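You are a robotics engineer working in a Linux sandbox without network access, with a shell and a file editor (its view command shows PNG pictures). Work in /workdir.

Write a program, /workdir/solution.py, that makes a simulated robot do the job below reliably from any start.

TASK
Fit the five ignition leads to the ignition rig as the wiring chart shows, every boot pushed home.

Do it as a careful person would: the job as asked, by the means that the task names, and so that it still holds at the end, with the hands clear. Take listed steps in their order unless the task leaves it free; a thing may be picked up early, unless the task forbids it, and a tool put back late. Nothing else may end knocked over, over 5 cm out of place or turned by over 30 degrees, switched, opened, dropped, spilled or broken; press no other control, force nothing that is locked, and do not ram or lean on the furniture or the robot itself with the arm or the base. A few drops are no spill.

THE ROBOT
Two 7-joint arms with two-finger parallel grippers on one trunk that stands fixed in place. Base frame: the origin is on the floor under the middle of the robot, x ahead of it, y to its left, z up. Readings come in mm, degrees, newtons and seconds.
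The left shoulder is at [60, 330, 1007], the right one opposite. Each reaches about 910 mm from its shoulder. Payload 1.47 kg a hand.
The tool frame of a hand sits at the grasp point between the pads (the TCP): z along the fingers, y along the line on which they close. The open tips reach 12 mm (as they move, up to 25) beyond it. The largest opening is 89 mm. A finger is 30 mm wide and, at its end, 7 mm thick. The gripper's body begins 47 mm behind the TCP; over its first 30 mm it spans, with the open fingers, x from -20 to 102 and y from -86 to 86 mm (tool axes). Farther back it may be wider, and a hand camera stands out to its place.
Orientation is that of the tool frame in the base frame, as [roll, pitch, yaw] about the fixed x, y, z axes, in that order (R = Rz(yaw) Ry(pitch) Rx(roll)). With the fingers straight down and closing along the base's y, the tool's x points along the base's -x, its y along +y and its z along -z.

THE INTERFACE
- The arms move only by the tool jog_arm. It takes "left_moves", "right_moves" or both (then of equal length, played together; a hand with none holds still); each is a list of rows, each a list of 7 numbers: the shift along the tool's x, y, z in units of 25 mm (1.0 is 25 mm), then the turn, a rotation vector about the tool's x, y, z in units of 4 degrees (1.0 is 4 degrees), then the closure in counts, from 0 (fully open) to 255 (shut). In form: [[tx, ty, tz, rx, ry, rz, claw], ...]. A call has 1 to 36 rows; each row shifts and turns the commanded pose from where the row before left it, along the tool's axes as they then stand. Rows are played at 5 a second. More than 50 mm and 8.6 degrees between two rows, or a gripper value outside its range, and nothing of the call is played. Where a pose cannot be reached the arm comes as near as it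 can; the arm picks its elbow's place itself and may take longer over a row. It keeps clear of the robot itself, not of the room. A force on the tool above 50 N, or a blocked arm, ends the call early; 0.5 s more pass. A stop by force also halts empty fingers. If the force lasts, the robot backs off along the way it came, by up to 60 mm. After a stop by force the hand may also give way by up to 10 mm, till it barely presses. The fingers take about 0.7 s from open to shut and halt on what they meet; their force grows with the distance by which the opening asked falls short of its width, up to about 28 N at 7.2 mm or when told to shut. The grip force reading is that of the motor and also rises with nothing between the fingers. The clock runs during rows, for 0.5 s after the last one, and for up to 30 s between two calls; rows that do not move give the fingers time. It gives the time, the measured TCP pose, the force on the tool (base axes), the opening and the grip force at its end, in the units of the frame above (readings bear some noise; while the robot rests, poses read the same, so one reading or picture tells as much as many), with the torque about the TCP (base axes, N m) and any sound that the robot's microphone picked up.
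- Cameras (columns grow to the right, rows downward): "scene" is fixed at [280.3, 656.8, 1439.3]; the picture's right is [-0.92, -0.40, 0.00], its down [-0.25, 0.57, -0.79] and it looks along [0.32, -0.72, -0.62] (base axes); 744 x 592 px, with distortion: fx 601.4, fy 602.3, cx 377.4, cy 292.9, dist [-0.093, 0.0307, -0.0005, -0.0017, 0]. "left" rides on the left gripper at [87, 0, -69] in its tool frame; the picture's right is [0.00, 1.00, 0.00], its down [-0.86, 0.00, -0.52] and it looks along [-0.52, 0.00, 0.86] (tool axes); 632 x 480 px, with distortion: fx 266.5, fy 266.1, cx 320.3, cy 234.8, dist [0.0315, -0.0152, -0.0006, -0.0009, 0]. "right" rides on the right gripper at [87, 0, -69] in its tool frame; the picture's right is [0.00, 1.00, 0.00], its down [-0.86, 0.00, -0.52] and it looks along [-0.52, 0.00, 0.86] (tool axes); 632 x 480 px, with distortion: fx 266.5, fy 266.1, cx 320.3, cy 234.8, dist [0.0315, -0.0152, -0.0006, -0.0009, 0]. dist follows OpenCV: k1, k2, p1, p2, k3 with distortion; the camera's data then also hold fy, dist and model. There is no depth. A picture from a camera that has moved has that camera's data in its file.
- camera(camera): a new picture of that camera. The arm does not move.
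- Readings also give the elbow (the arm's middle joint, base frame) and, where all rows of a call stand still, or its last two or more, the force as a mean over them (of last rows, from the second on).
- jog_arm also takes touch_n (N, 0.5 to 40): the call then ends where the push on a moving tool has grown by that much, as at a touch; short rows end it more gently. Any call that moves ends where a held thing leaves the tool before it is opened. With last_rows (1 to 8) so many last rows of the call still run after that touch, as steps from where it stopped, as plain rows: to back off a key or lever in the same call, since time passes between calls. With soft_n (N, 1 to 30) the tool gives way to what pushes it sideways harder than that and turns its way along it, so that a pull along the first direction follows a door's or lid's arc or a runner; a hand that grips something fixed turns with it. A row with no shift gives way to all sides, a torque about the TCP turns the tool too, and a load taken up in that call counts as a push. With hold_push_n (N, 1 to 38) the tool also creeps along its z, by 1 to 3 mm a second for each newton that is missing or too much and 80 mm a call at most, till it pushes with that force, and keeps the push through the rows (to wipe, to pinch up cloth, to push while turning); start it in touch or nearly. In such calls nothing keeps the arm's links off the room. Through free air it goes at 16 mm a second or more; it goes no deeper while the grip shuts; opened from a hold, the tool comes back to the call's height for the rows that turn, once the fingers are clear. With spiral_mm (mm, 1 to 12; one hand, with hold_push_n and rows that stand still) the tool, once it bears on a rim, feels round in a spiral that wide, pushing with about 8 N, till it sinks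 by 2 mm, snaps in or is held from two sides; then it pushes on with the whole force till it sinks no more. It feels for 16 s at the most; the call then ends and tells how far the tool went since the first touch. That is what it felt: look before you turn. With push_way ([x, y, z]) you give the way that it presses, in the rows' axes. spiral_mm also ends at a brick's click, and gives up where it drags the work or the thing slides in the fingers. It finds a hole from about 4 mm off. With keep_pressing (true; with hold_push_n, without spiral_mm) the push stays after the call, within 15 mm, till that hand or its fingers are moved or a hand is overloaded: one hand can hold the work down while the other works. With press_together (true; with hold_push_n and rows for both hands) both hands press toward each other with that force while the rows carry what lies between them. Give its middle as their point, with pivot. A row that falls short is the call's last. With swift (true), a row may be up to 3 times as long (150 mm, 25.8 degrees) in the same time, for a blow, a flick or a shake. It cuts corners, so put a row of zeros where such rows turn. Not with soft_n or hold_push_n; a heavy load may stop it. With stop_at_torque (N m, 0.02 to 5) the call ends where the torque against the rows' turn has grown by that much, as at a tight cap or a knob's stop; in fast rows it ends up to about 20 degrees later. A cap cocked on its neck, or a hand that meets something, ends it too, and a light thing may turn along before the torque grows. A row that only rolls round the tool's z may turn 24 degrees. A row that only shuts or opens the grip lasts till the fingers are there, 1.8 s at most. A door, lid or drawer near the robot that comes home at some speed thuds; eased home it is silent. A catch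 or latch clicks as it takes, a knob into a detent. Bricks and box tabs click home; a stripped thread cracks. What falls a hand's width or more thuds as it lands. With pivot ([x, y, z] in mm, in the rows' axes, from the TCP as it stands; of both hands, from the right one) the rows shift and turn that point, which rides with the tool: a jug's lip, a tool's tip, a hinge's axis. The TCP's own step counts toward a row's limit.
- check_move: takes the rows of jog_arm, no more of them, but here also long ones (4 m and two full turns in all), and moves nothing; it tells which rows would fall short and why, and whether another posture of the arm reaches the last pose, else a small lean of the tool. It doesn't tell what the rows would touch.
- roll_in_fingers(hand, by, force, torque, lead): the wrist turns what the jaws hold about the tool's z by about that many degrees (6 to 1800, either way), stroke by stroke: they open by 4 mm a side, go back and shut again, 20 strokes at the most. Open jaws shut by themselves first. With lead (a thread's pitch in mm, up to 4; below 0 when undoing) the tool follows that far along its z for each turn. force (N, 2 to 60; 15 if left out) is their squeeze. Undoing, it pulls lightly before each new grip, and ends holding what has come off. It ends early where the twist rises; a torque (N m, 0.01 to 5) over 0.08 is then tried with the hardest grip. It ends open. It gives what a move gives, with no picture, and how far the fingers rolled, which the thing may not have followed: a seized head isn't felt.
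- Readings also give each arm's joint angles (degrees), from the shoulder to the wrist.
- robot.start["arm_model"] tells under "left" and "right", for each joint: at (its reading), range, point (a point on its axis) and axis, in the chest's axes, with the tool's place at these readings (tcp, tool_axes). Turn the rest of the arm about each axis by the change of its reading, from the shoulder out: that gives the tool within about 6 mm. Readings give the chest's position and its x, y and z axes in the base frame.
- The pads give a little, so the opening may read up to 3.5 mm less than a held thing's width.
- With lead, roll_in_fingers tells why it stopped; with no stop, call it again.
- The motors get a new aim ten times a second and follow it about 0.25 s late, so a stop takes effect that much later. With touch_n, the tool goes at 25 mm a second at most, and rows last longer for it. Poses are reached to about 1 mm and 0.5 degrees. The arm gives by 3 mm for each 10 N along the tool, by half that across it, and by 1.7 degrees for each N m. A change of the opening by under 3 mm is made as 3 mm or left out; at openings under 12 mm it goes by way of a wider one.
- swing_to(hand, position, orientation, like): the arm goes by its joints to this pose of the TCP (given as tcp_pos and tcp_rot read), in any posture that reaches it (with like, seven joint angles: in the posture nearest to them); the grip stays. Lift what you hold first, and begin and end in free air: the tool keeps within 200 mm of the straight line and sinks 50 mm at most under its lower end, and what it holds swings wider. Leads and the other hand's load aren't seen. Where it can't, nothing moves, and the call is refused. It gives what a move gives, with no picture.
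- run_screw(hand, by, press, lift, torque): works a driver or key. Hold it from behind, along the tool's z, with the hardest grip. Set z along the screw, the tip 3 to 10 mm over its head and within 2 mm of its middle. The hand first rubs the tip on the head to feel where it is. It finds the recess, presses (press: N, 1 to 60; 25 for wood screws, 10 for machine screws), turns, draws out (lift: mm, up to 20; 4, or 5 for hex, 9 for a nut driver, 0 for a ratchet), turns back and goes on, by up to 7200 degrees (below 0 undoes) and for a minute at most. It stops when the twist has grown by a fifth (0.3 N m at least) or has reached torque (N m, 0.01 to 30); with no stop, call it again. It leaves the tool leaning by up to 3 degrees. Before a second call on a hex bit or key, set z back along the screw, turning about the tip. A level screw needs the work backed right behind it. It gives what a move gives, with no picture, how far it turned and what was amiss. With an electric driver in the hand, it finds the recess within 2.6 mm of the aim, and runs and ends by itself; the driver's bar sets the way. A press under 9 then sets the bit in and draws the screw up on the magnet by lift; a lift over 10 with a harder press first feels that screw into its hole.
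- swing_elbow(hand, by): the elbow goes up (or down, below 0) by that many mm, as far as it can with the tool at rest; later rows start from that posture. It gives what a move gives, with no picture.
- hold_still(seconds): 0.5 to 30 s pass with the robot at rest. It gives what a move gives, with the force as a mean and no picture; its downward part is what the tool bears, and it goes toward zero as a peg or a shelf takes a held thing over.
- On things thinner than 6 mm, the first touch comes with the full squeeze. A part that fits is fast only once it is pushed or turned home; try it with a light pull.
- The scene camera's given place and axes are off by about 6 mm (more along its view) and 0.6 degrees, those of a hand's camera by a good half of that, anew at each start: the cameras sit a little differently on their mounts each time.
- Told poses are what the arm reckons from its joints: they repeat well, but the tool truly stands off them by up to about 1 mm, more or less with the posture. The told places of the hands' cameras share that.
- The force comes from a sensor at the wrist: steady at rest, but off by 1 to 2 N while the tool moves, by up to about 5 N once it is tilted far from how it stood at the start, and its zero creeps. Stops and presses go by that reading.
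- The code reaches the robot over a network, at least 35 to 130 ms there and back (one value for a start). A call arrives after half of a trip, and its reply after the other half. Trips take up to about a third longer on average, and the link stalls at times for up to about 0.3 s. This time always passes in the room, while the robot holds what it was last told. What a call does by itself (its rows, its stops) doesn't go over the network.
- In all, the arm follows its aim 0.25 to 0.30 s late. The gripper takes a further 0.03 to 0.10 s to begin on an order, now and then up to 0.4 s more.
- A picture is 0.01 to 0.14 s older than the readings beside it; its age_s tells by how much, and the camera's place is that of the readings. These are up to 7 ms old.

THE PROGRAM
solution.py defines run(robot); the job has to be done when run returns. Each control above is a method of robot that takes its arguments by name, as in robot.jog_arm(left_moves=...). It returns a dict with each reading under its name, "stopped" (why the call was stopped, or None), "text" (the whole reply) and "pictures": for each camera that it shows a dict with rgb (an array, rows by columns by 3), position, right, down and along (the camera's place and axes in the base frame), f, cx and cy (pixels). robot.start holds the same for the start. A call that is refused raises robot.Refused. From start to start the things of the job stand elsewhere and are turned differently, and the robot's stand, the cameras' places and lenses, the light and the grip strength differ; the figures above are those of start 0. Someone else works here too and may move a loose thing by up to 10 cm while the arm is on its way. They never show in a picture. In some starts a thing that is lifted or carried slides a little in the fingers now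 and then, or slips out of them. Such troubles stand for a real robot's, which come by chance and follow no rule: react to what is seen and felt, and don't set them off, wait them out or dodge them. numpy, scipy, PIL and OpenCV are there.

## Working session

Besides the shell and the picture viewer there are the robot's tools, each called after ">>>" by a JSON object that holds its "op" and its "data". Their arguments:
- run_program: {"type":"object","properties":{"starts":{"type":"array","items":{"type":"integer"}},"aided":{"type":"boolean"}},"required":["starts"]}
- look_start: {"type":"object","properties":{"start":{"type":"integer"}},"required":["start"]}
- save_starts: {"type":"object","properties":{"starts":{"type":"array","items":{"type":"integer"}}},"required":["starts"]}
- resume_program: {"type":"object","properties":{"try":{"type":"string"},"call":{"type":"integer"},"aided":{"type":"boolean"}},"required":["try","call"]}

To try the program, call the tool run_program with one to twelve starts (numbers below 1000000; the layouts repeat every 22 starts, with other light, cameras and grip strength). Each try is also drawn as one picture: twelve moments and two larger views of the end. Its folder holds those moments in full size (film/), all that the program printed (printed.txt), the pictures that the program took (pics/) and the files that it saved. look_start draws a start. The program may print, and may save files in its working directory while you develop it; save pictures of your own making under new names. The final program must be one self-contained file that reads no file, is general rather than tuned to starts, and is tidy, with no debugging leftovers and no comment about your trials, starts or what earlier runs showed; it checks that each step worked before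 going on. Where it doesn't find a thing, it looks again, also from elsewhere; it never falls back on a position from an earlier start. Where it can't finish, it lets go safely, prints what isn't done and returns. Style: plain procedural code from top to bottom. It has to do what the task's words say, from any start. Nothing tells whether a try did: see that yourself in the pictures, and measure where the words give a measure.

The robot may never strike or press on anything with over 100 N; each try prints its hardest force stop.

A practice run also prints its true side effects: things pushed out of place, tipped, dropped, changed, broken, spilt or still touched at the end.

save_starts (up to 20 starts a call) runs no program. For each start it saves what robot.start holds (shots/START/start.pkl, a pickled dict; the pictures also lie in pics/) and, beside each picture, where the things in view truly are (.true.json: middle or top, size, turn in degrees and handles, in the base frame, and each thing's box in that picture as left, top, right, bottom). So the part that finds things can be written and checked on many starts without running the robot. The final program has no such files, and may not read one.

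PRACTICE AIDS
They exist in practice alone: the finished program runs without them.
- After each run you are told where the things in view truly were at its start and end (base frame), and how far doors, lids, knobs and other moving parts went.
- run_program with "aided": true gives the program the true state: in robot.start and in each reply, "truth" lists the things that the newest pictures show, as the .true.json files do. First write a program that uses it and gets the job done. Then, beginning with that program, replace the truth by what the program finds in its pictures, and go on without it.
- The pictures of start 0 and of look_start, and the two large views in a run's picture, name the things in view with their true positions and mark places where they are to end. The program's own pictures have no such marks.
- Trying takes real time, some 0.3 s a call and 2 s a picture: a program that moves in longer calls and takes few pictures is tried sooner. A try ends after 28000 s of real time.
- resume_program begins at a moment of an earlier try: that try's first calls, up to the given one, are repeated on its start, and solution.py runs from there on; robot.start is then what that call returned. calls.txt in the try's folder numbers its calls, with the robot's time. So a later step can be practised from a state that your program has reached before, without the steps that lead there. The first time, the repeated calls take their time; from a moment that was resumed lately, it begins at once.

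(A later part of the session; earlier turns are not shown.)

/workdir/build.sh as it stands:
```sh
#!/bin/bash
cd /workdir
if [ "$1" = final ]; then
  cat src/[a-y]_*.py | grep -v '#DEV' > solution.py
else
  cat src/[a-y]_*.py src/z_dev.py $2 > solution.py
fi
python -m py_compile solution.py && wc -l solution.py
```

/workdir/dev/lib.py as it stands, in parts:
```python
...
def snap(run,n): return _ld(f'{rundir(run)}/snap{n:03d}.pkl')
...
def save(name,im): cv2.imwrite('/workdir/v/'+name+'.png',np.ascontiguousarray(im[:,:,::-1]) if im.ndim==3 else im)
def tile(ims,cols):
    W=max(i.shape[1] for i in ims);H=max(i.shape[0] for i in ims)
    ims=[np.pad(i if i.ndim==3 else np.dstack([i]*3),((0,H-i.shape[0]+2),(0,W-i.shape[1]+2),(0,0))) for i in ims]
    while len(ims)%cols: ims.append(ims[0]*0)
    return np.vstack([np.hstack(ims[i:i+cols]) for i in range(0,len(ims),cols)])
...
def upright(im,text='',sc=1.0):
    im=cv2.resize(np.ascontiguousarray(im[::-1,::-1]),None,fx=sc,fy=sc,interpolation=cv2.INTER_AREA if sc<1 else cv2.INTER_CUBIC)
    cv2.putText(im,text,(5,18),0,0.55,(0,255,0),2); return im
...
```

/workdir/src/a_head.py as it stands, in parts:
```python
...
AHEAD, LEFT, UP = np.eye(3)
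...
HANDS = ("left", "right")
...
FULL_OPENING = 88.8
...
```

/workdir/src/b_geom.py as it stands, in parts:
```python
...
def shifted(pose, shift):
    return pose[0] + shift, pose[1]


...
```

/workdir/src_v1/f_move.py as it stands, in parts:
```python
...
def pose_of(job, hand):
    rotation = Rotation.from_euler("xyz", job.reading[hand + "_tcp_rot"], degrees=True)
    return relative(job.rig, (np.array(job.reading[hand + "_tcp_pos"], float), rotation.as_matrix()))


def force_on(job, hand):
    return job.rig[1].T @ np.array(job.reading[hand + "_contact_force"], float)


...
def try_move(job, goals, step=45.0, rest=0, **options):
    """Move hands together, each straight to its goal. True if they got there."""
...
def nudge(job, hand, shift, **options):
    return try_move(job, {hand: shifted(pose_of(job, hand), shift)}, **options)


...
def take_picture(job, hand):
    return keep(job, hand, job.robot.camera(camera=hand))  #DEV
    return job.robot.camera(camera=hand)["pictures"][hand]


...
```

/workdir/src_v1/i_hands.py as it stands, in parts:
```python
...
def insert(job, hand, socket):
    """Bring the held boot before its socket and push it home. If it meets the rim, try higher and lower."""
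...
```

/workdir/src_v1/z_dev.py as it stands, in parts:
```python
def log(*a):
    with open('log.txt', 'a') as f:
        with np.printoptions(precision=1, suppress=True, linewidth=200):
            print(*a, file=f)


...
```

View /workdir/v/m1.png

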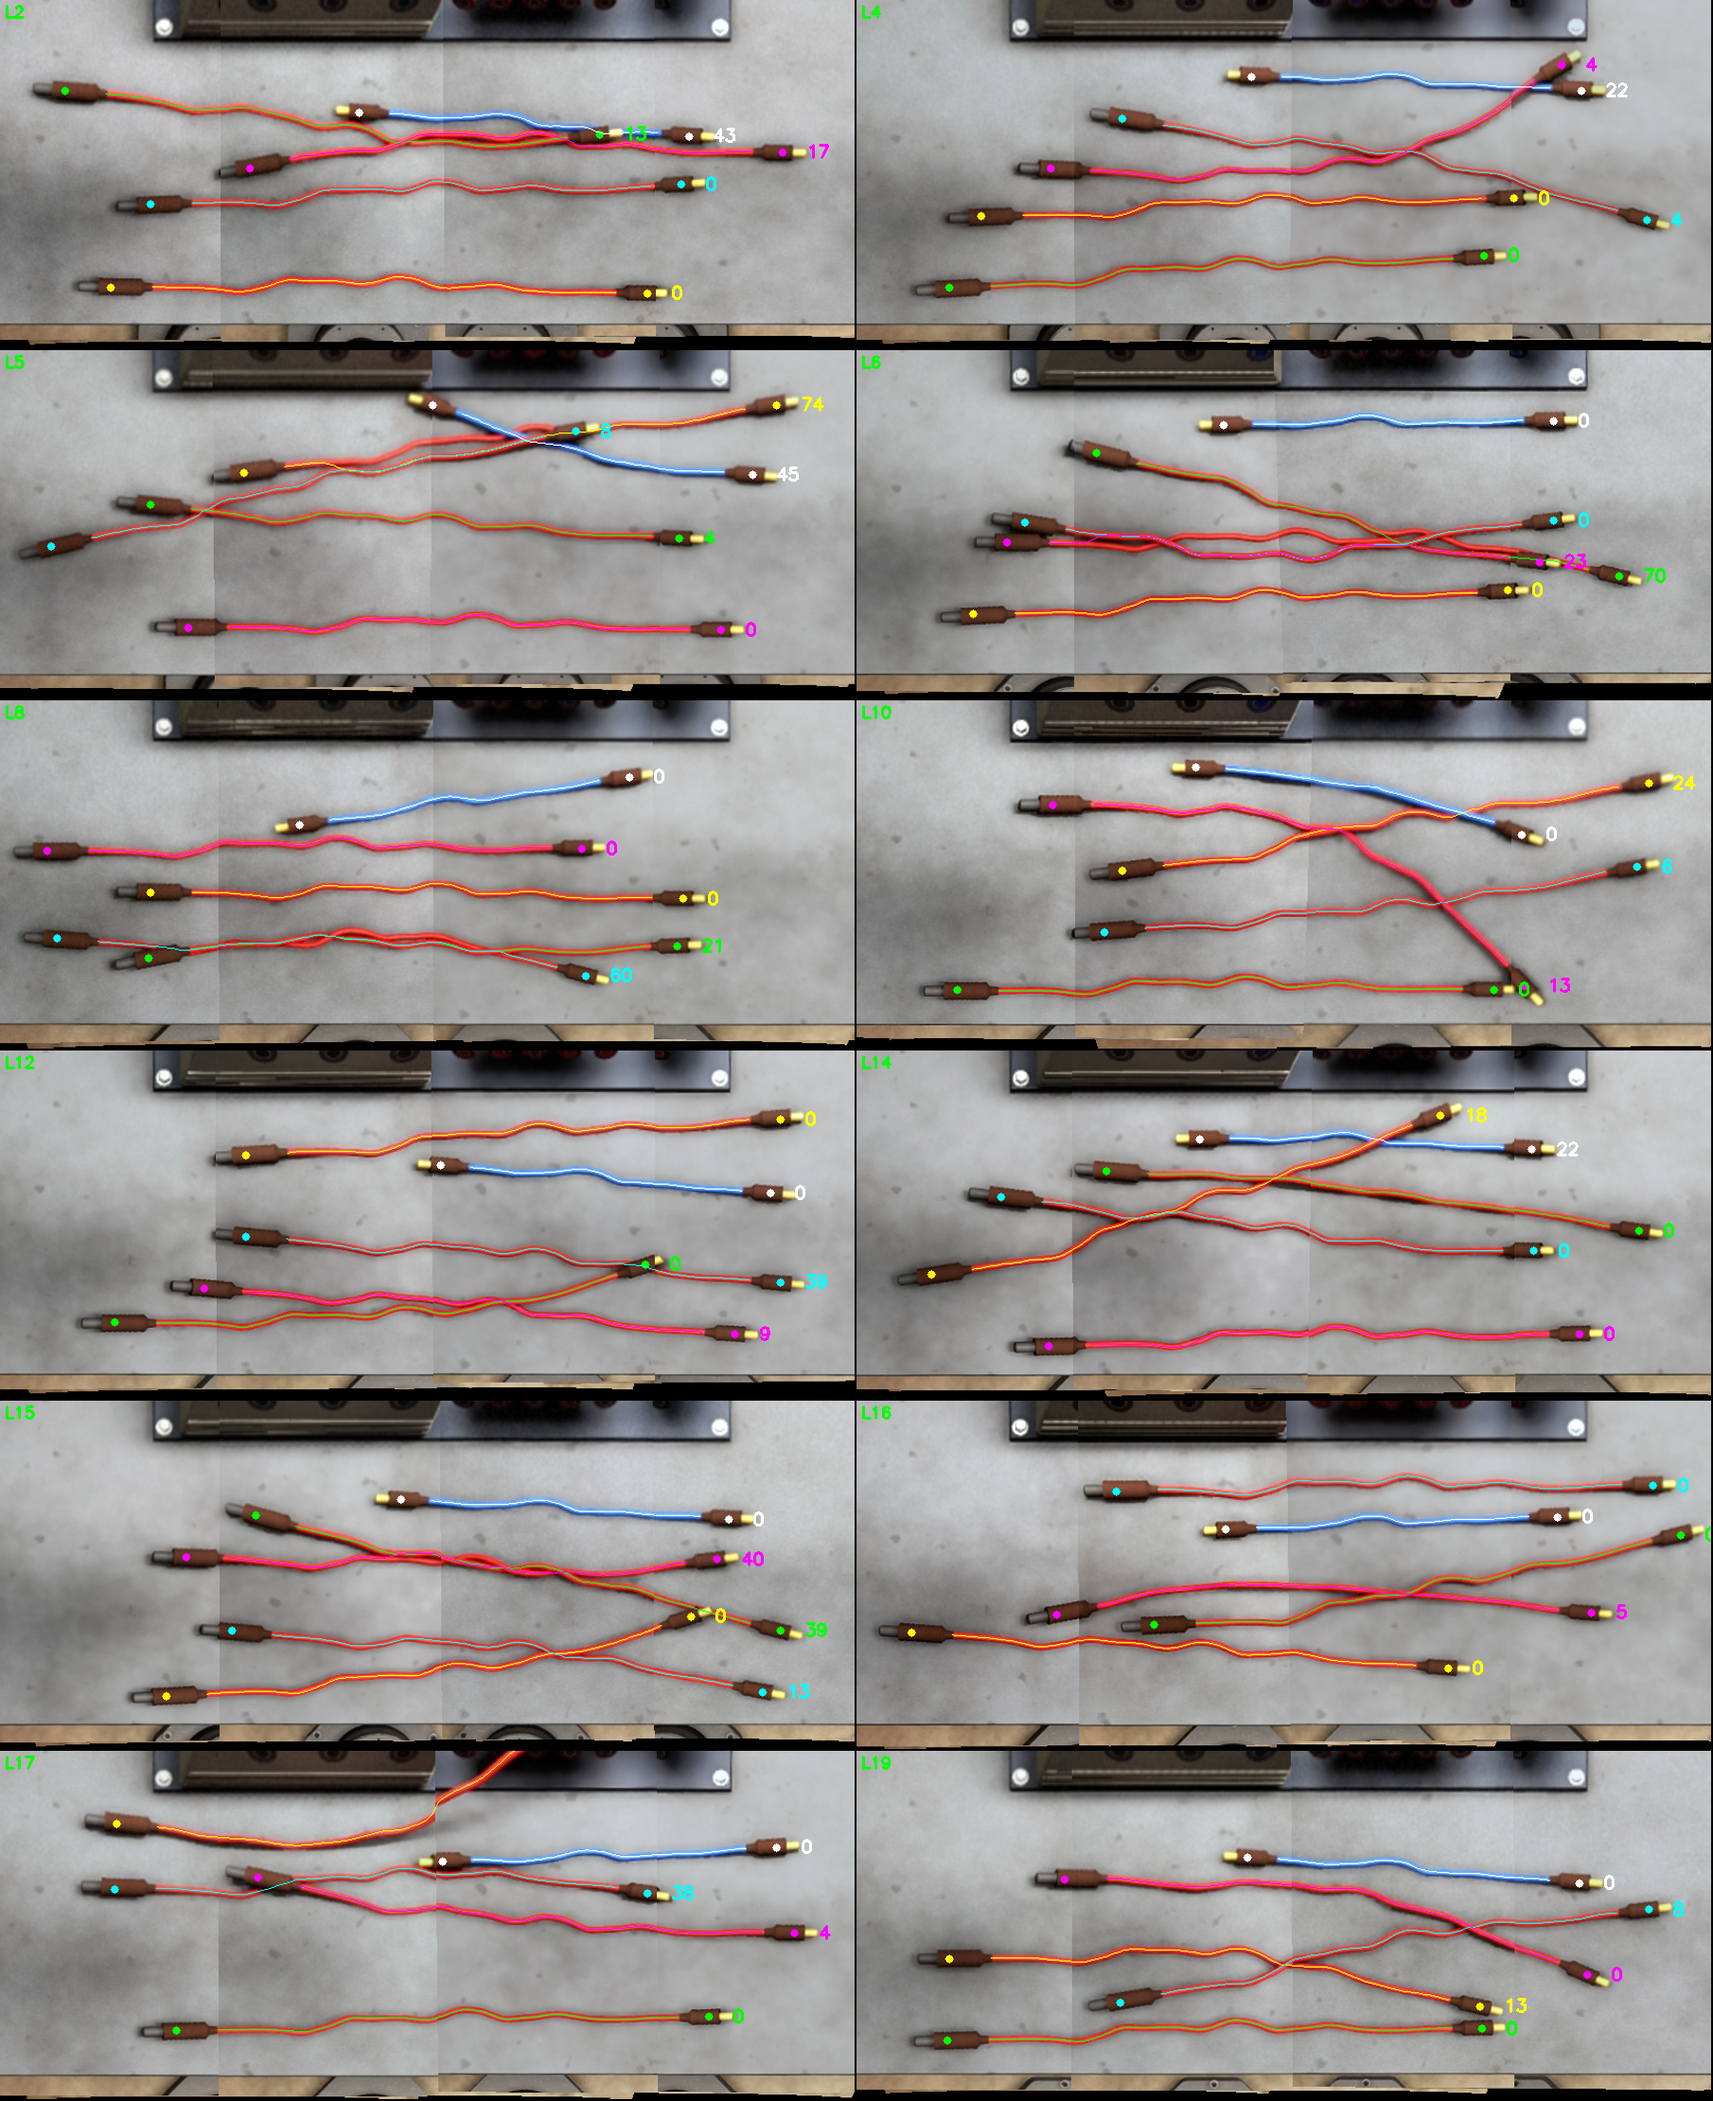

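```bash
cd /workdir && grep -n -B32 -A3 "SETBACK stopped in row 11" runs/014_start57/log.txt | cut -c1-230; grep -n -A8 "UNPLUG C" runs/014_start57/log.txt | head -12 | cut -c1-230
```

```text
573-  #418 798.7 push_home L [-30.  144.7  18.2] [-0.  -0.6  0.3] F [-12.3   1.3   3.2] w 16.3 J [  50   22  -34  119   18   44 -175]  
574-      push 14.2 [-12.4   1.2   3.9]
575-  #419 799.5 push_home L [-29.8 144.8  18.3] [-0.1 -0.8  0.3] F [-14.6   1.    2.8] w 16.3 J [  50   23  -34  119   18   45 -175]  
576-      push 14.3 [-14.7   0.9   3.5]
577-  #420 800.3 push_home L [-29.5 144.6  18.5] [-0.  -1.   0.4] F [-18.    2.1   3.1] w 16.3 J [  50   23  -34  118   18   45 -175]  
578-      push 14.5 [-18.1   2.    3.8]
579-  #421 801.1 push_home L [-29.3 144.6  18.4] [-0.  -1.   0.4] F [-21.1   2.    4.1] w 16.3 J [  50   23  -34  118   18   45 -175]  
580-      push 14.7 [-21.2   1.9   4.8]
581-  #422 802.0 push_home L [-29.  144.6  18.5] [-0.  -1.1  0.5] F [-25.6   2.5   4.5] w 16.3 J [  50   23  -34  118   18   45 -175]  
582-      push 15.0 [-25.7   2.4   5.2]
583-  #423 802.8 push_home L [-28.6 144.8  18.5] [-0.1 -1.1  0.5] F [-27.8   2.5   3.7] w 16.3 J [  50   23  -34  118   18   45 -175]  
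584-      push 15.4 [-27.9   2.4   4.4]
585-  #424 803.6 push_home L [-28.1 144.8  18.4] [-0.2 -1.3  0.5] F [-29.3   2.    2.9] w 16.3 J [  49   23  -34  118   18   46 -175]  
586-      push 15.8 [-29.4   1.9   3.6]
587-  #425 804.4 push_home L [-27.7 145.   18.4] [-0.3 -1.5  0.5] F [-31.2   1.6   2. ] w 16.3 J [  48   23  -32  117   17   46 -175]  
588-      push 16.2 [-31.3   1.5   2.7]
589-  #426 805.2 push_home L [-26.8 144.6  18.2] [-0.3 -1.9  0.6] F [-34.7   1.9   2.6] w 16.3 J [  47   23  -32  117   17   46 -175]  
590-      push 16.9 [-34.8   1.7   3.3]
591-  #427 806.0 push_home L [-26.3 144.9  18.1] [-0.3 -2.1  0.6] F [-36.4   1.3   1.5] w 16.3 J [  47   24  -32  116   17   47 -175]  
592-      push 17.4 [-36.5   1.2   2.2]
593-  #428 806.9 push_home L [-25.1 144.7  17.9] [-0.3 -2.3  0.6] F [-37.6   1.7   1.8] w 16.3 J [  47   24  -32  116   17   47 -175]  
594-      push 18.5 [-37.7   1.6   2.5]
595-  #429 807.7 push_home L [-23.9 144.7  17.8] [-0.3 -2.6  0.6] F [-39.5   1.5   1.4] w 16.3 J [  46   24  -31  115   17   48 -175]  
596-      push 19.6 [-39.6   1.4   2.1]
597-  #430 808.5 push_home L [-23.4 144.8  17.7] [-0.3 -2.2  0.5] F [-19.3  -1.1  -7.8] w 16.3 J [  46   24  -31  116   17   47 -175]  
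598-  #431 809.3 push_home L [-23.4 144.9  17.5] [-0.3 -1.9  0.4] F [-10.1  -2.4  -9.6] w 16.3 J [  47   24  -31  116   17   46 -175]  
599-  #432 810.1 push_home L [-23.4 144.9  17.4] [-0.3 -1.6  0.3] F [-8.8 -1.6 -7.4] w 16.3 J [  47   24  -31  116   17   46 -175]  
600-  #433 811.0 push_home L [-23.7 144.8  17.4] [-0.2 -1.3  0.3] F [-4.3 -0.9 -7.6] w 16.3 J [  47   23  -31  117   17   46 -175]  ['heard: snap']
601-   MISSED 4 0.0
602-  #434 pic 91 left ['log_held', 'insert']
603-   HELD missed left assumed [-11.4  -0.   18.4] 0.0 true-assumed [ 2.5  0.2 -0.9] yaw -91.0 tilt 90
604-  #435 814.0 insert L [-27.6 145.3  19.1] [-0.   2.7 -0.5] F [ 3.2 -0.9 -5.6] w 16.3 J [  48   20  -31  122   16   39 -174] row 11 (left hand): the force on the tool passed its limit at 50 N (the reading ['stops so far: 1, the
605:SETBACK stopped in row 11 (left hand): the force on the tool passed its limit at 50 N (the readings are from after the stop); the commanded pose is now the measured one
606-  #436 818.5 put_away L [-60.2 145.   20.2] [-0.   2.4 -0.5] F [ 0.3  0.5 -0.6] w 16.3 J [  50   15  -32  129   12   37 -170]  ['heard: pop', 'stops so far: 1, the hardest at 50 N']
607-  #437 821.3 carry_to L [-60.4 145.6  63.1] [-0.   2.4 -0.5] F [ 0.3  0.2 -0.5] w 16.3 J [  51    9  -33  127    7   43 -166]  ['stops so far: 1, the hardest at 50 N']
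608-  #438 828.5 carry_to L [-129.9  278.1   63.3] [89.9  0.   0.1] F [-0.   0.3 -0.4] w 16.7 J [ 45 -10 -42 144 -10  44 -80]  ['stops so far: 1, the hardest at 50 N']
634:   UNPLUG C
635-  #455 860.4 take_seated R [-21.3 -29.7  85. ] [-0.  -0.1 -0.1] F [-0.6 -0.4  0.5] w 21.7 J [   7   32   34   92  -20   62 -133]  ['stops so far: 1, the hardest at 50 N']
636-  #456 862.2 close_on R [-20.3 -30.7  42.8] [-0.1 -0.2 -0.2] F [-0.7 -0.5  0.7] w 21.7 J [   8   36   33   95  -22   56 -132]  ['stops so far: 1, the hardest at 50 N']
637-  #457 864.9 close_on R [-21.4 -30.2  21. ] [-0.1  0.1  0.3] F [-0.9 -0.8  0.8] w 21.7 J [   8   37   32   96  -24   53 -131] row 11 (right hand): the force on the tool changed by as much as was asked; the ['stops so far: 1, t
638-SETBACK a finger came down on something
639-  #458 865.7 withdraw L [-124.6  440.5  190.6] [ 7.9 -7.9 -0.2] F [ 0.1  0.  -0.3] w 88.7 J [  70  -35  -74  116  -32   85 -165]  ['stops so far: 1, the hardest at 50 N']
640-  #459 866.6 swing L [-124.6  440.5  190.6] [ 7.9 -7.9 -0.2] F [ 0.1 -0.1 -0.3] w 88.7 J [  70  -35  -74  116  -32   85 -165]  ['stops so far: 1, the hardest at 50 N']
641-  #460 868.8 withdraw R [-21.4 -29.7  49.1] [-0.1  0.1  0.3] F [-0.5 -0.1  0.5] w 21.7 J [   7   35   33   95  -22   56 -132]  ['stops so far: 1, the hardest at 50 N']
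642-  #461 871.2 withdraw R [-124.9 -240.6  189.7] [-7.5 -7.5 -0.1] F [-0.5 -0.1  0.4] w 88.7 J [ -18   -9   32  120    8   74 -161]  ['stops so far: 1, the hardest at 50 N']
--
659:   UNPLUG C
660-  #470 886.8 take_seated R [-21.6 -28.6  85.4] [ 0.2 -0.2 -0.1] F [-0.8 -0.3  0.6] w 22.0 J [   5   33   37   92  -22   62 -132]  ['stops so far: 1, the hardest at 50 N']
```

```bash
cd /workdir && for r in runs/01[0-4]_start*; do grep -H -B5 "slipped" $r/log.txt 2>/dev/null | sed -E 's/J \[[^]]*\]//g' | cut -c6-220; done | head -60
```

```text
013_start56/log.txt-  #209 snap 71 right ['log_held', 'fit_lead']
013_start56/log.txt-   HELD lifted right assumed [-10.2   0.   20.2] 0.0 true-assumed [-0.3 -0.4 -0.8] yaw 1.0 tilt 90
013_start56/log.txt-  #210 333.2 fit_lead L [-201.2  332.6  -13.1] [78.6 -0.4 -0.2] F [-0.7 -2.7 -0.6] w 11.6 stopped in row 11 (left hand): the force on the tool changed by as much as was asked; the commanded pose 
013_start56/log.txt-   TAUT red 461.3 468.4 [-0.7 -2.7 -0.6] [-0.7  2.6 -1. ] True
013_start56/log.txt-  #211 334.8 fit_lead L [-203.3  315.8   42.1] [78.7 -0.2 -0.2] F [-0.6  0.1 -0.2] w 11.2 R [-243.5 -168.    44.8] [-89.3  -0.1  -0.4] F [-0.5  0.2 -0.5] w 0.0 stopped in row 5 (right hand): the 
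013_start56/log.txt:SETBACK the lead slipped out of the right hand
014_start53/log.txt-  #299 465.4 set_opening R [-258.2 -117.6  -31. ] [-92.    0.1  -0.2] F [0.1 0.6 0.4] w 14.8   
014_start53/log.txt-  #300 467.0 fit_lead L [-237.4  396.2  -11.8] [88.1 -0.1 -0.3] F [ 0.6 -0.2 -0.4] w 11.2  R [-258.3 -115.4  -11.4] [-92.    0.2  -0.2] F [0.1 0.2 0.1] w 14.8   
014_start53/log.txt-  #301 469.7 goes_taut L [-237.9  406.1  -11.5] [88.1 -0.2 -0.3] F [ 0.4 -3.  -0.5] w 11.2  row 11 (left hand): the force on the tool changed by as much as was asked; the  
014_start53/log.txt-   TAUT red 461.0 468.6 [-0.2 -2.8 -0.1]
014_start53/log.txt-  #302 471.6 fit_lead L [-236.8  382.6   61.4] [88.1 -0.1 -0.3] F [ 0.5 -0.8 -0.4] w 11.2  R [-257.8  -89.7   63.5] [-92.    0.1  -0.1] F [0.2 0.6 0.2] w 0.0  row 7 (right hand): the held thing l
014_start53/log.txt:SETBACK the lead slipped out of the right hand
014_start56/log.txt-  #131 204.5 fit_lead L [-68.4 277.8  -9. ] [94.   0.2 -6.9] F [-0.6  0.7  0.1] w 11.6  R [ -29.4 -234.4  -11.5] [-85.3  -0.2  -0.2] F [-0.1  0.  -1.1] w 14.8   
014_start56/log.txt-  #132 207.8 goes_taut L [-69.1 289.8  -9.2] [93.8 -0.1 -6.9] F [-0.3 -2.6 -0.3] w 11.6  row 14 (left hand): the force on the tool changed by as much as was asked; the  
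014_start56/log.txt-   TAUT red 461.6 470.3 [ 0.3 -3.3 -0.4]
014_start56/log.txt-  #133 209.6 fit_lead L [-69.  265.4  66.1] [93.9 -0.  -6.9] F [-0.3 -0.1 -0.2] w 11.6  R [ -30.  -206.7   63.1] [-85.3  -0.   -0.2] F [-0.3  0.8 -3.8] w 14.8   
014_start56/log.txt-  #134 211.4 fit_lead R [ -53.3 -121.8   65.6] [-44.1  -0.3   0.1] F [-0.  -0.3 -0.7] w 0.0  L [-99.9 281.1  65.9] [70.7  0.7 -3.9] F [-0.4 -0.2  0.1] w 11.6  row 7 (right hand): the held thing l
014_start56/log.txt:SETBACK the lead slipped out of the right hand
```

```bash
cd /workdir && for r in runs/01[0-4]_start*; do grep -H -B2 "came down" $r/log.txt 2>/dev/null | grep -v SETBACK | grep -v '^--' | sed -E 's/J \[[^]]*\]//g' | cut -c6-130; done | head -40; for s in 48 53; do echo == $s; grep -E "MISSED|HELD|INSERT|did not go" runs/014_start$s/log.txt | cut -c1-150 | head -40; done
```

```text
013_start53/log.txt-  #102 176.1 pick R [-168.8  -49.    -8. ] [-92.    0.1  -0.2] F [0.2 0.1 0.2] w 22.8  ["right joints all
013_start53/log.txt-  #103 178.6 pick R [-168.4  -48.6  -26.5] [-92.1  -0.    0.3] F [ 0.  -0.3  1.2] w 22.8 stopped in row 1
014_start48/log.txt-  #253 454.6 close_on L [-194.7  124.7   -5.4] [80.6 -0.   0. ] F [-0.6 -0.2 -0.2] w 22.9   
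014_start48/log.txt-  #254 457.5 close_on L [-194.   124.6  -29. ] [80.6  0.1  0. ] F [-0.5  0.  -0.2] w 22.9  row 12 (left h
014_start48/log.txt-  #539 920.0 close_on L [-180.7  401.9   -4.9] [77.9  0.2  0.1] F [-0.7  0.1 -0.1] w 24.7   
014_start48/log.txt-  #540 922.9 close_on L [-179.7  400.7  -27.3] [77.9  0.2  0. ] F [-1.   0.1  0.9] w 24.7  row 11 (left h
014_start48/log.txt-  #662 1117.0 close_on L [-146.5  413.2   -5.1] [66.  -0.  -0.1] F [-0.9  0.1 -0.4] w 24.7   
014_start48/log.txt-  #663 1120.0 close_on L [-144.6  412.9  -27.9] [66.  -0.  -0.1] F [-0.6 -0.7  1.2] w 24.7  row 12 (left 
014_start48/log.txt-  #680 1150.9 close_on L [-145.1  413.4   -4.8] [65.7 -0.1  0. ] F [-0.6 -0.4 -0.5] w 24.7   
014_start48/log.txt-  #681 1154.0 close_on L [-144.5  412.4  -28.2] [65.8 -0.1  0. ] F [-0.4  0.2  0.1] w 24.4  row 12 (left 
014_start48/log.txt-  #698 1187.6 close_on L [-180.9  401.3   -5.3] [76.5 -0.2 -0.1] F [-0.5  0.3 -0.6] w 24.7   
014_start48/log.txt-  #699 1190.2 close_on L [-180.6  401.   -24.4] [76.5 -0.2 -0.1] F [-0.6  0.  -0.2] w 24.7  row 10 (left 
014_start48/log.txt-  #717 1224.2 close_on L [-145.3  413.4   -4.2] [66.   0.2  0.2] F [-0.5  0.1 -0.7] w 25.5   
014_start48/log.txt-  #718 1227.0 close_on L [-144.4  412.7  -27.3] [66.6  0.2  0.2] F [-0.4 -0.1 -0.3] w 25.5  row 11 (left 
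014_start48/log.txt-  #735 1259.3 close_on L [-181.3  401.3   -5.3] [76.8  0.1  0.2] F [-0.6  0.2 -0.4] w 24.7   
014_start48/log.txt-  #736 1262.0 close_on L [-179.9  400.9  -24. ] [76.8  0.1  0.1] F [-0.8  0.  -0.5] w 24.7  row 10 (left 
014_start48/log.txt-  #752 1288.0 close_on L [-163.5  367.7   -4.4] [66.1  0.3 -0.2] F [-0.4 -0.1 -0.6] w 14.3   
014_start48/log.txt-  #753 1290.8 close_on L [-164.8  368.1  -27.4] [66.1 -0.3  0.2] F [-0.6 -0.5  0. ] w 14.3  row 11 (left 
014_start48/log.txt-  #770 1320.8 close_on L [-144.7  412.6   -4.9] [66.3 -0.3  0.1] F [-0.4  0.1 -0.5] w 24.7   
014_start48/log.txt-  #771 1323.8 close_on L [-144.   412.8  -28.8] [66.8  0.3  0.1] F [-0.5 -0.1 -0.6] w 24.7  row 12 (left 
014_start48/log.txt-  #788 1357.4 close_on L [-181.8  401.3   -5.5] [76.5 -0.2  0.3] F [-0.7  0.  -0.6] w 24.7   
014_start48/log.txt-  #789 1360.2 close_on L [-180.1  401.   -24.6] [76.5 -0.2 -0. ] F [-0.9  0.1 -0.3] w 24.7  row 11 (left 
014_start48/log.txt-  #805 1387.9 close_on L [-164.6  368.    -4.8] [65.8 -0.   0. ] F [-0.7 -0.2 -0.8] w 13.5   
014_start48/log.txt-  #806 1391.0 close_on L [-163.4  367.7  -30.1] [65.8 -0.   0.1] F [-0.9  0.1 -0.4] w 13.5  row 12 (left 
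014_start48/log.txt-  #823 1422.2 close_on L [-144.5  413.5   -4.8] [66.7  0.1 -0.1] F [-0.8  0.2 -0.4] w 24.7   
014_start48/log.txt-  #824 1425.3 close_on L [-144.2  412.   -28.8] [67.3  0.1  0.4] F [-0.7  0.1 -0.2] w 24.7  row 12 (left 
014_start48/log.txt-  #839 1450.7 close_on L [-192.6  353.3   -5. ] [78.2  0.   0.2] F [-0.3  0.3 -0.7] w 14.0   
014_start48/log.txt-  #840 1453.7 close_on L [-192.1  353.5  -28.8] [78.2  0.   0.2] F [-0.8  0.4  0.7] w 14.0  row 12 (left 
014_start53/log.txt-  #560 940.5 close_on L [-226.3  123.3   -5.1] [80.5 -0.1 -0. ] F [ 0.2 -1.1  1. ] w 13.6   
014_start53/log.txt-  #561 943.4 close_on L [-225.6  122.   -28.4] [80.4 -0.2  0. ] F [ 0.6 -1.   1.2] w 13.6  row 12 (left h
014_start57/log.txt-  #456 862.2 close_on R [-20.3 -30.7  42.8] [-0.1 -0.2 -0.2] F [-0.7 -0.5  0.7] w 21.7   ['stops so far: 
014_start57/log.txt-  #457 864.9 close_on R [-21.4 -30.2  21. ] [-0.1  0.1  0.3] F [-0.9 -0.8  0.8] w 21.7  row 11 (right han
014_start57/log.txt-  #471 888.7 close_on R [-20.7 -30.7  42.7] [0.2 0.3 0.1] F [-0.9 -0.3  0.7] w 22.0   ['stops so far: 1, 
014_start57/log.txt-  #472 891.4 close_on R [-20.5 -29.7  21.4] [-0.3 -0.1  0.3] F [-1.3 -0.3  1. ] w 21.7  row 11 (right han
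== 48
   HELD before right assumed [-13.3   0.   28.9] 10.0 true-assumed [ 0.8 -0.1 -1.4] yaw 88.0 tilt 90
   INSERT coil 0.0 [1.9 0.5 0.2] [-4.   2.2 -5.8]
   HELD before left assumed [-10.4   0.   18.8] 0.0 true-assumed [ 0.3 -0.1 -2.5] yaw -114.0 tilt 79
   MISSED middle 0.0
   HELD missed left assumed [-10.4   0.   18.8] 0.0 true-assumed [ 1.  -0.5 -3. ] yaw -118.0 tilt 78
   MISSED middle -3.0
   HELD missed left assumed [-10.4   0.   18.8] 0.0 true-assumed [ 0.4 -0.1 -2.2] yaw -116.0 tilt 79
   MISSED middle 3.0
   HELD missed left assumed [-10.4   0.   18.8] 0.0 true-assumed [ 0.6 -0.5 -2.4] yaw -118.0 tilt 78
   HELD before right assumed [-10.2   0.   18.5] 0.0 true-assumed [ 1.1 -0.  -0.7] yaw 90.0 tilt 90
   INSERT coil 0.0 [ 1.5 -0.3 -0.3] [-4.5  0.5 -4.4]
   HELD before left assumed [-9.7 -0.  14.6] 0.0 true-assumed [ 0.8 -0.9 -1.2] yaw -65.0 tilt 101
   MISSED middle 0.0
   HELD missed left assumed [-9.7 -0.  14.6] 0.0 true-assumed [ 0.6 -0.2 -0.8] yaw -66.0 tilt 100
   MISSED middle -3.0
   HELD missed left assumed [-9.7 -0.  14.6] 0.0 true-assumed [ 0.6 -0.2 -0.9] yaw -66.0 tilt 100
   MISSED middle 3.0
   HELD missed left assumed [-9.7 -0.  14.6] 0.0 true-assumed [ 1.3 -0.1 -1.1] yaw -66.0 tilt 100
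   MISSED middle -6.0
   HELD missed left assumed [-9.7 -0.  14.6] 0.0 true-assumed [ 1.2 -0.7 -0.5] yaw -64.0 tilt 102
   MISSED middle 6.0
   HELD missed left assumed [-9.7 -0.  14.6] 0.0 true-assumed [ 1.6 -0.3  0.1] yaw -64.0 tilt 102
SETBACK the boot did not go into socket middle
   HELD before left assumed [-9.9  0.  18.6] 0.0 true-assumed [ 0.2 -0.2 -1.5] yaw -92.0 tilt 89
   INSERT middle 0.0 [ 0.7  0.9 -0.5] [-6.7 -3.4 -5.7]
   HELD before right assumed [-10.4   0.   19.7] 0.0 true-assumed [ 0.2  0.3 -1.2] yaw 90.0 tilt 90
   INSERT C 0.0 [-0.3 -1.  -0.6] [-2.7  0.1 -3.3]
   HELD before left assumed [-11.2   0.   18.7] 0.0 true-assumed [-0.2 -0.2 -1. ] yaw -89.0 tilt 91
   INSERT 4 0.0 [ 1.2  0.5 -0.3] [-4.6 -0.7 -3.4]
   HELD before right assumed [-9.9 -0.  19.5] 0.0 true-assumed [ 0.7  0.5 -0.5] yaw 89.0 tilt 90
   INSERT B 0.0 [ 1.  -1.  -0.2] [-4.5  1.5 -2.8]
   HELD before left assumed [-11.2   0.   18.6] 0.0 true-assumed [ 0.9 -0.8 -0.7] yaw -90.0 tilt 90
   INSERT 3 0.0 [1.1 0.5 0. ] [-5.5 -1.4 -6.4]
== 53
   HELD before right assumed [-10.   -0.   19.9] 0.0 true-assumed [ 1.5 -1.1 -1. ] yaw -92.0 tilt 91
   INSERT coil 0.0 [ 2.8  0.  -0.7] [-3.   0.8 -3.7]
   HELD before left assumed [-14.3   0.   23.1] 0.0 true-assumed [ 0.7 -0.4 -1.2] yaw -89.0 tilt 92
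   INSERT middle 0.0 [ 1.9 -0.4 -0.4] [-3.5 -1.9 -3.5]
   HELD before right assumed [-10.   -0.   20.1] 0.0 true-assumed [-0.7 -1.6 -1.2] yaw 90.0 tilt 90
   INSERT C 0.0 [ 1.1  0.1 -0.6] [-2.5  1.3 -2.9]
   HELD before left assumed [-10.8   0.   17.8] 0.0 true-assumed [-0.7 -0.2 -1.4] yaw -84.0 tilt 92
   INSERT 4 0.0 [ 0.6 -0.5 -1.5] [-2.2 -1.7 -1.9]
   HELD before right assumed [-10.2   0.   20. ] 0.0 true-assumed [-0.5 -1.3 -2.3] yaw 98.0 tilt 93
   MISSED B 0.0
   HELD missed right assumed [-10.2   0.   20. ] 0.0 true-assumed [-0.7 -1.1 -1.8] yaw 97.0 tilt 93
   INSERT B -3.0 [ 1.2  0.  -2.2] [-2.6  2.4 -4. ]
   HELD before left assumed [-11.2   0.   18.8] 0.0 true-assumed [ 0.2 -0.6 -1. ] yaw -89.0 tilt 90
   INSERT 3 0.0 [ 0.7 -0.7 -0.2] [ 0.4 -1.6 -2.9]
   HELD before right assumed [-9.4 -0.  18.4] 0.0 true-assumed [-2.3 -1.5 -2.8] yaw -92.0 tilt 94
   MISSED D 0.0
   HELD missed right assumed [-9.4 -0.  18.4] 0.0 true-assumed [-1.7 -1.6 -3.2] yaw -92.0 tilt 95
   MISSED D -3.0
   HELD missed right assumed [-9.4 -0.  18.4] 0.0 true-assumed [-2.5 -1.  -2.6] yaw -92.0 tilt 94
   MISSED D 3.0
   HELD missed right assumed [-9.4 -0.  18.4] 0.0 true-assumed [-1.7 -0.6 -3.2] yaw -92.0 tilt 94
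   MISSED D -6.0
   HELD missed right assumed [-9.4 -0.  18.4] 0.0 true-assumed [-1.8 -1.  -2.8] yaw -92.0 tilt 94
   MISSED D 6.0
   HELD missed right assumed [-9.4 -0.  18.4] 0.0 true-assumed [-1.8 -1.5 -3.1] yaw -92.0 tilt 95
SETBACK the boot did not go into socket D
```

```bash
cd /workdir && grep -B14 -A12 "MISSED D 0.0" runs/014_start53/log.txt | sed -E 's/J \[[^]]*\]//g' | cut -c1-150 | head -40; grep -B12 "#540 " runs/014_start48/log.txt | sed -E 's/J \[[^]]*\]//g' | cut -c1-170;  grep -B6 "#663 " runs/014_start48/log.txt | cut -c1-190
```

```text
  #436 744.7 push_home R [-33.5 -59.7  19.1] [ 0.2  0.2 -0.2] F [-0.7  0.4  0.8] w 14.8  row 6 (right hand): the force on the tool changed by as much 
      push -1.5 [-0.4  0.1  0. ]
  #437 745.5 push_home R [-33.4 -59.7  19.1] [ 0.2 -0.  -0.3] F [-5.4 -0.3  2.8] w 14.8   
      push -1.5 [-5.1 -0.6  2. ]
  #438 746.3 push_home R [-33.3 -59.6  19. ] [ 0.2 -0.2 -0.4] F [-9.3 -0.8  3.4] w 14.8   
      push -1.5 [-9.  -1.1  2.6]
  #439 747.1 push_home R [-33.3 -59.4  18.7] [ 0.2 -0.4 -0.4] F [-12.5  -1.6   4.5] w 14.8   
      push -1.5 [-12.2  -1.9   3.7]
  #440 747.9 push_home R [-33.2 -59.2  18.6] [ 0.4 -0.6 -0.4] F [-15.2  -0.9   4. ] w 14.8   
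      push -1.5 [-14.9  -1.2   3.2]
  #441 748.6 push_home R [-33.2 -59.1  18.4] [ 0.4 -0.6 -0.4] F [-9.   0.3  0.5] w 14.8   
  #442 749.4 push_home R [-33.2 -59.2  18.4] [ 0.3 -0.4 -0.3] F [-4.   1.3 -0.9] w 14.8   
  #443 750.2 push_home R [-33.3 -59.3  18.7] [ 0.3 -0.3 -0.3] F [-4.4  0.9 -0.5] w 14.8   
  #444 751.0 push_home R [-33.3 -59.3  18.8] [ 0.2 -0.2 -0.3] F [-3.3  0.7 -0.1] w 14.8   
   MISSED D 0.0
  #445 pic 85 right ['log_held', 'insert']
   HELD missed right assumed [-9.4 -0.  18.4] 0.0 true-assumed [-1.7 -1.6 -3.2] yaw -92.0 tilt 95
  #446 752.7 insert R [-34.1 -60.3  20.1] [-0.1  0.5 -0.1] F [0.1 0.6 0.8] w 14.8   
  #447 754.2 insert R [-35.9 -59.6  15. ] [-0.1  0.1  0.1] F [0.4 0.3 1.1] w 14.8   
  #448 756.6 push_home R [-30.3 -59.9  14.3] [-0.   0.   0.1] F [-0.5  0.6 -0.1] w 14.8  row 8 (right hand): the force on the tool changed by as much 
      push 1.6 [-0.9  0.3 -1.2]
  #449 757.4 push_home R [-30.3 -59.8  14.5] [-0.1 -0.2  0. ] F [-3.3 -0.2  0.4] w 14.8   
      push 1.5 [-3.7 -0.5 -0.7]
  #450 758.2 push_home R [-30.  -59.8  14.5] [-0.1 -0.3  0. ] F [-8.3 -1.3  3.5] w 14.8   
      push 1.8 [-8.7 -1.6  2.4]
  #451 759.0 push_home R [-29.  -59.9  14.4] [-0.1 -0.6 -0.1] F [-12.4  -1.9   3.9] w 14.8   
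      push 2.7 [-12.8  -2.2   2.8]
   OUT 4 -0.75
   OUT C -0.25
STEP red {'left': '3', 'right': 'B'} 0
   LEAD red 2 ('l', [-178.0, 412.0], 78) ('r', [-170.0, -116.0], -72)
   LEAD red 2 ('l', [-138.0, 414.0], 66) ('r', [-106.0, -74.0], -42)
   LEAD red 3 ('l', [-252.0, 448.0], 96) ('r', [-218.0, -92.0], -84)
  #535 911.3 aim_at_boot L [-246.9  404.1   84. ] [ 78.   -8.1 -26.2] F [-0.4  0.6 -0.1] w 88.9   
  #536 pic 97 left ['aim_at_boot', 'pick']
  #537 915.4 hover L [-178.   404.5   26.8] [77.9 -0.2  0.2] F [-0.7  0.4  0. ] w 88.9   
  #538 pic 98 left ['hover', 'aim_at_boot']
   TRUTH quality 0.76 9.0 est [-177.9  412.   -49.8] 77.9 -0.5 err(along,across,z) [ 0.6 -0.3 -0. ] yaw -12.0 tilt 90
  #539 920.0 close_on L [-180.7  401.9   -4.9] [77.9  0.2  0.1] F [-0.7  0.1 -0.1] w 24.7   
  #540 922.9 close_on L [-179.7  400.7  -27.3] [77.9  0.2  0. ] F [-1.   0.1  0.9] w 24.7  row 11 (left hand): the force on the tool changed by as much as was asked; the 
  #658 1109.1 aim_at_boot L [-210.8  428.9   84.1] [ 65.8  -8.  -26.2] F [-0.9 -0.1 -0.3] w 88.9 J [   3  -41  -25  171   13   34 -145]  
  #659 pic 119 left ['aim_at_boot', 'pick']
  #660 1113.0 hover L [-142.6  413.4   27. ] [66. -0.  0.] F [-0.9  0.  -0.4] w 88.9 J [   4   -5   -8  149   -1   36 -116]  
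  #661 pic 120 left ['hover', 'aim_at_boot']
   TRUTH quality 0.74 9.0 est [-141.5  422.6  -49.7] 65.9 -1.4 err(along,across,z) [0.2 0.3 0.1] yaw -24.0 tilt 90
  #662 1117.0 close_on L [-146.5  413.2   -5.1] [66.  -0.  -0.1] F [-0.9  0.1 -0.4] w 24.7 J [   5    0   -8  151    0   29 -117]  
  #663 1120.0 close_on L [-144.6  412.9  -27.9] [66.  -0.  -0.1] F [-0.6 -0.7  1.2] w 24.7 J [   5    4   -7  151    1   25 -118] row 12 (left hand): the force on the tool changed by as much
```

```bash
cd /workdir && cat > dev/t27.py <<'E'
from lib import *
ims=[]
for run,n in (('014_start48',98),('014_start48',120),('014_start53',85)):
    s=snap(run,n); ims.append(upright(s['view'].rgb[::-1,::-1],'%s %d'%(run,n)))
save('m1',tile(ims,3))
E
cd dev && python t27.py; cd ..; grep -E "#(540|663|681|699|753) " runs/014_start48/log.txt | cut -c1-120; grep -A22 "#451 " runs/014_start53/log.txt | sed -E 's/J \[[^]]*\]//g' | cut -c1-110 | grep -v "push_home R" | head -30; grep "#540 " runs/014_start48/calls.txt | head -3; sed -n '539,541p' runs/014_start48/calls.txt | cut -c1-300
```

```text
  #540 922.9 close_on L [-179.7  400.7  -27.3] [77.9  0.2  0. ] F [-1.   0.1  0.9] w 24.7 J [ 84 -40 -93 152 -64  46 -58
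  #663 1120.0 close_on L [-144.6  412.9  -27.9] [66.  -0.  -0.1] F [-0.6 -0.7  1.2] w 24.7 J [   5    4   -7  151    1  
  #681 1154.0 close_on L [-144.5  412.4  -28.2] [65.8 -0.1  0. ] F [-0.4  0.2  0.1] w 24.4 J [   5    5   -8  151    2  
  #699 1190.2 close_on L [-180.6  401.   -24.4] [76.5 -0.2 -0.1] F [-0.6  0.  -0.2] w 24.7 J [ 82 -42 -92 152 -64  48 -5
  #753 1290.8 close_on L [-164.8  368.1  -27.4] [66.1 -0.3  0.2] F [-0.6 -0.5  0. ] w 14.3 J [  15    2  -10  154    1  
      push 2.7 [-12.8  -2.2   2.8]
      push 3.1 [-14.9  -2.2   3.6]
   MISSED D -3.0
  #455 pic 86 right ['log_held', 'insert']
   HELD missed right assumed [-9.4 -0.  18.4] 0.0 true-assumed [-2.5 -1.  -2.6] yaw -92.0 tilt 94
  #456 763.0 insert R [-33.2 -60.4  17.5] [-0.1  0.2  0.1] F [0.2 0.3 0.9] w 14.8   
  #457 764.6 insert R [-36.9 -60.4  20.5] [-0.1  0.1  0.1] F [0.3 0.3 0.8] w 14.8   
      push -1.5 [-1.   0.  -0.1]
      push -1.6 [-5.6 -0.7  2. ]
      push -1.5 [-8.2 -1.2  2. ]
      push -1.5 [-13.3  -2.5   4.1]
      push -1.5 [-15.6  -1.5   3.6]
539 920.0 s jog_arm
540 922.9 s jog_arm
541 924.3 s jog_arm
```

View /workdir/v/m1.png

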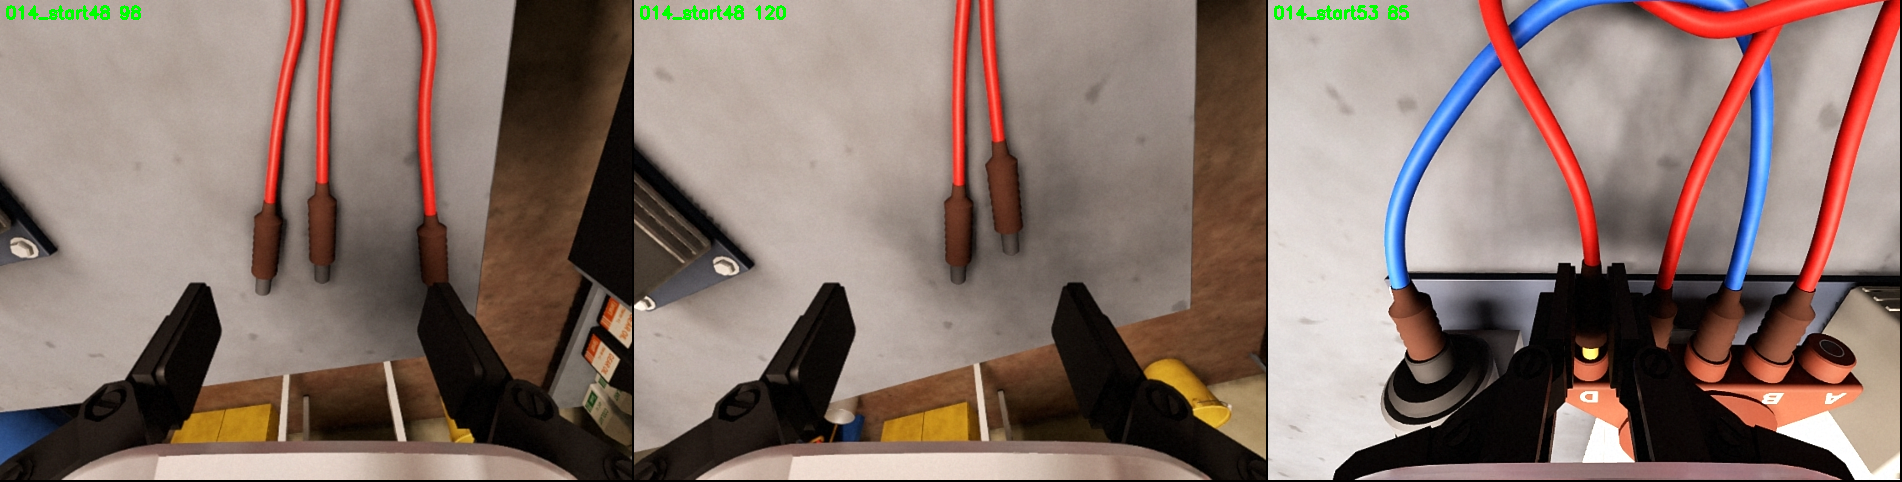

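```bash
cd /workdir && python - <<'E'
import glob,re
for f in sorted(glob.glob('runs/014_start*/log.txt')):
    L=open(f).read().split('\n'); out=[]
    for i,l in enumerate(L):
        if ' close_on ' in l and ' close_on ' in L[i-1] and ' close_on ' not in L[i-2]:
            m=re.search(r'close_on (\w) \[([^\]]*)\] \[([^\]]*)\] F \[([^\]]*)\] w (\S+) J \[([^\]]*)\]\s*(row \d+)?',l)
            p=list(map(float,m[2].split())); p0=list(map(float,re.search(r'close_on \w \[([^\]]*)\]',L[i-1])[1].split()))
            J=m[6].split()
            out.append('%s%s d%.0f j4=%s%s'%(m[1],m[5].split('.')[0],((p0[0]-p[0])**2+(p0[1]-p[1])**2+(p0[2]-p[2])**2)**.5,J[3],'!'+m[7][4:] if m[7] else ''))
    print(f[5:16],' | '.join(out))
E
```

```text
014_start47 L22 d28 j4=123 | R22 d29 j4=132!12 | R22 d27 j4=146 | R22 d28 j4=162 | R22 d29 j4=150!12 | R14 d28 j4=166 | L14 d28 j4=93 | R14 d28 j4=162 | R13 d28 j4=166!12 | R14 d28 j4=169!12 | R13 d28 j4=164 | R14 d27 j4=149
014_start48 R22 d28 j4=128!12 | L22 d28 j4=127 | L22 d27 j4=139 | R22 d28 j4=117!12 | R21 d28 j4=120 | R22 d28 j4=160!12 | L22 d24 j4=140!12 | R22 d28 j4=164!12 | L22 d28 j4=114 | R22 d28 j4=138 | L22 d28 j4=134 | L24 d28 j4=134!12 | R22 d28 j4=158!12 | L24 d22 j4=152!11 | L24 d28 j4=171!12 | R22 d27 j4=155!12 | R22 d28 j4=134!12 | L24 d23 j4=151!12 | L24 d23 j4=151!12 | L24 d19 j4=152!10 | L25 d23 j4=151!11 | L24 d19 j4=152!10 | L14 d23 j4=154!11 | L24 d24 j4=151!12 | L24 d19 j4=152!11 | L13 d25 j4=154!12 | L24 d24 j4=150!12 | L14 d24 j4=160!12
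014_start53 L22 d28 j4=123 | R22 d27 j4=127!12 | L25 d27 j4=132 | R22 d27 j4=133!12 | L24 d27 j4=147!12 | R23 d28 j4=151!12 | L24 d27 j4=158!12 | R22 d27 j4=156!12 | L13 d27 j4=117 | L24 d26 j4=150!12 | L24 d26 j4=143!12 | L24 d27 j4=130!12 | R22 d28 j4=102 | L25 d27 j4=154!12 | L13 d23 j4=136!12 | L13 d27 j4=136 | L25 d27 j4=152!12 | L24 d27 j4=131!12 | L24 d27 j4=158!12 | L24 d27 j4=128!12 | L24 d27 j4=151!12 | L24 d27 j4=125!12 | L25 d28 j4=153!12 | L24 d27 j4=127 | L24 d27 j4=153!12
014_start56 L22 d28 j4=101!12 | R22 d28 j4=116 | L24 d27 j4=117!12 | R22 d27 j4=97 | L24 d28 j4=127!12 | R22 d27 j4=136 | L24 d27 j4=141!12 | R23 d27 j4=142!12 | R22 d27 j4=120 | L24 d28 j4=120!12 | L24 d28 j4=129 | R22 d26 j4=104!12 | L24 d27 j4=129 | L24 d26 j4=133 | L24 d27 j4=130 | L24 d27 j4=130!12 | L24 d28 j4=130!12 | L24 d26 j4=130 | L24 d27 j4=118!12 | L24 d28 j4=130 | L24 d28 j4=128!12
014_start57 L22 d28 j4=140 | L22 d28 j4=160!12 | L22 d27 j4=136 | L22 d28 j4=156!12 | L22 d27 j4=130 | L22 d28 j4=154!12 | L14 d28 j4=156 | L14 d28 j4=161!12 | L13 d27 j4=147!12 | R22 d30 j4=66 | L22 d26 j4=143 | R22 d28 j4=78 | L25 d26 j4=155 | R23 d28 j4=149 | R21 d22 j4=96!11 | R21 d21 j4=96!11 | L24 d28 j4=153 | L24 d27 j4=135 | R23 d28 j4=140 | L24 d28 j4=168 | R23 d27 j4=163 | R22 d28 j4=131 | L24 d27 j4=99!12 | L13 d28 j4=131 | L13 d28 j4=158 | L24 d28 j4=137 | L24 d28 j4=150
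014_start65 R22 d28 j4=134!12 | R22 d28 j4=158 | R14 d28 j4=129 | R14 d29 j4=134!12 | R14 d28 j4=145 | R23 d28 j4=140!12 | R22 d28 j4=160!12 | R22 d28 j4=136 | R22 d28 j4=154 | R22 d27 j4=127 | R22 d28 j4=144!12 | R13 d28 j4=155!12 | L13 d27 j4=92!12 | R14 d29 j4=162!12 | R13 d27 j4=160 | R13 d28 j4=159
```

```bash
cd /workdir && cat > dev/e7.py <<'E'
def run(robot):
    job = SimpleNamespace(robot=robot, reading=robot.start, rig=RIG, held={}, seated=set(), snapped=set(),
                          opening={"left": 25.0, "right": FULL_OPENING}, camera_error={hand: np.zeros(6) for hand in HANDS})
    p0 = pose_of(job, "left")
    take_picture(job, "left")
    for k in range(14):
        nudge(job, "left", -2.0 * UP, rest=2)
        if force_on(job, "left")[2] > 8: break
    take_picture(job, "left"); take_picture(job, "right")
    for step, tn in ((3.0, 3.0), (3.0, 5.0), (1.5, 3.0), (5.0, 3.0)):
        try_move(job, {"left": p0}, step=10.0, rest=1)
        try_move(job, {"left": shifted(p0, -28.0 * UP)}, step=step, touch_n=tn)
        log(job.reading['text'])
E
python - <<'E'
import sys; sys.path.insert(0,'/workdir/dev')
from lib import *
r=snap('014_start48',98)['rig']
s=open('/workdir/dev/e7.py').read()
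open('/workdir/dev/e7b.py','w').write('\nRIG=(np.array(%r),np.array(%r))\n'%(r[0].tolist(),r[1].tolist())+s)
E
./build.sh dev dev/e7b.py
```

```text
1198 solution.py
```

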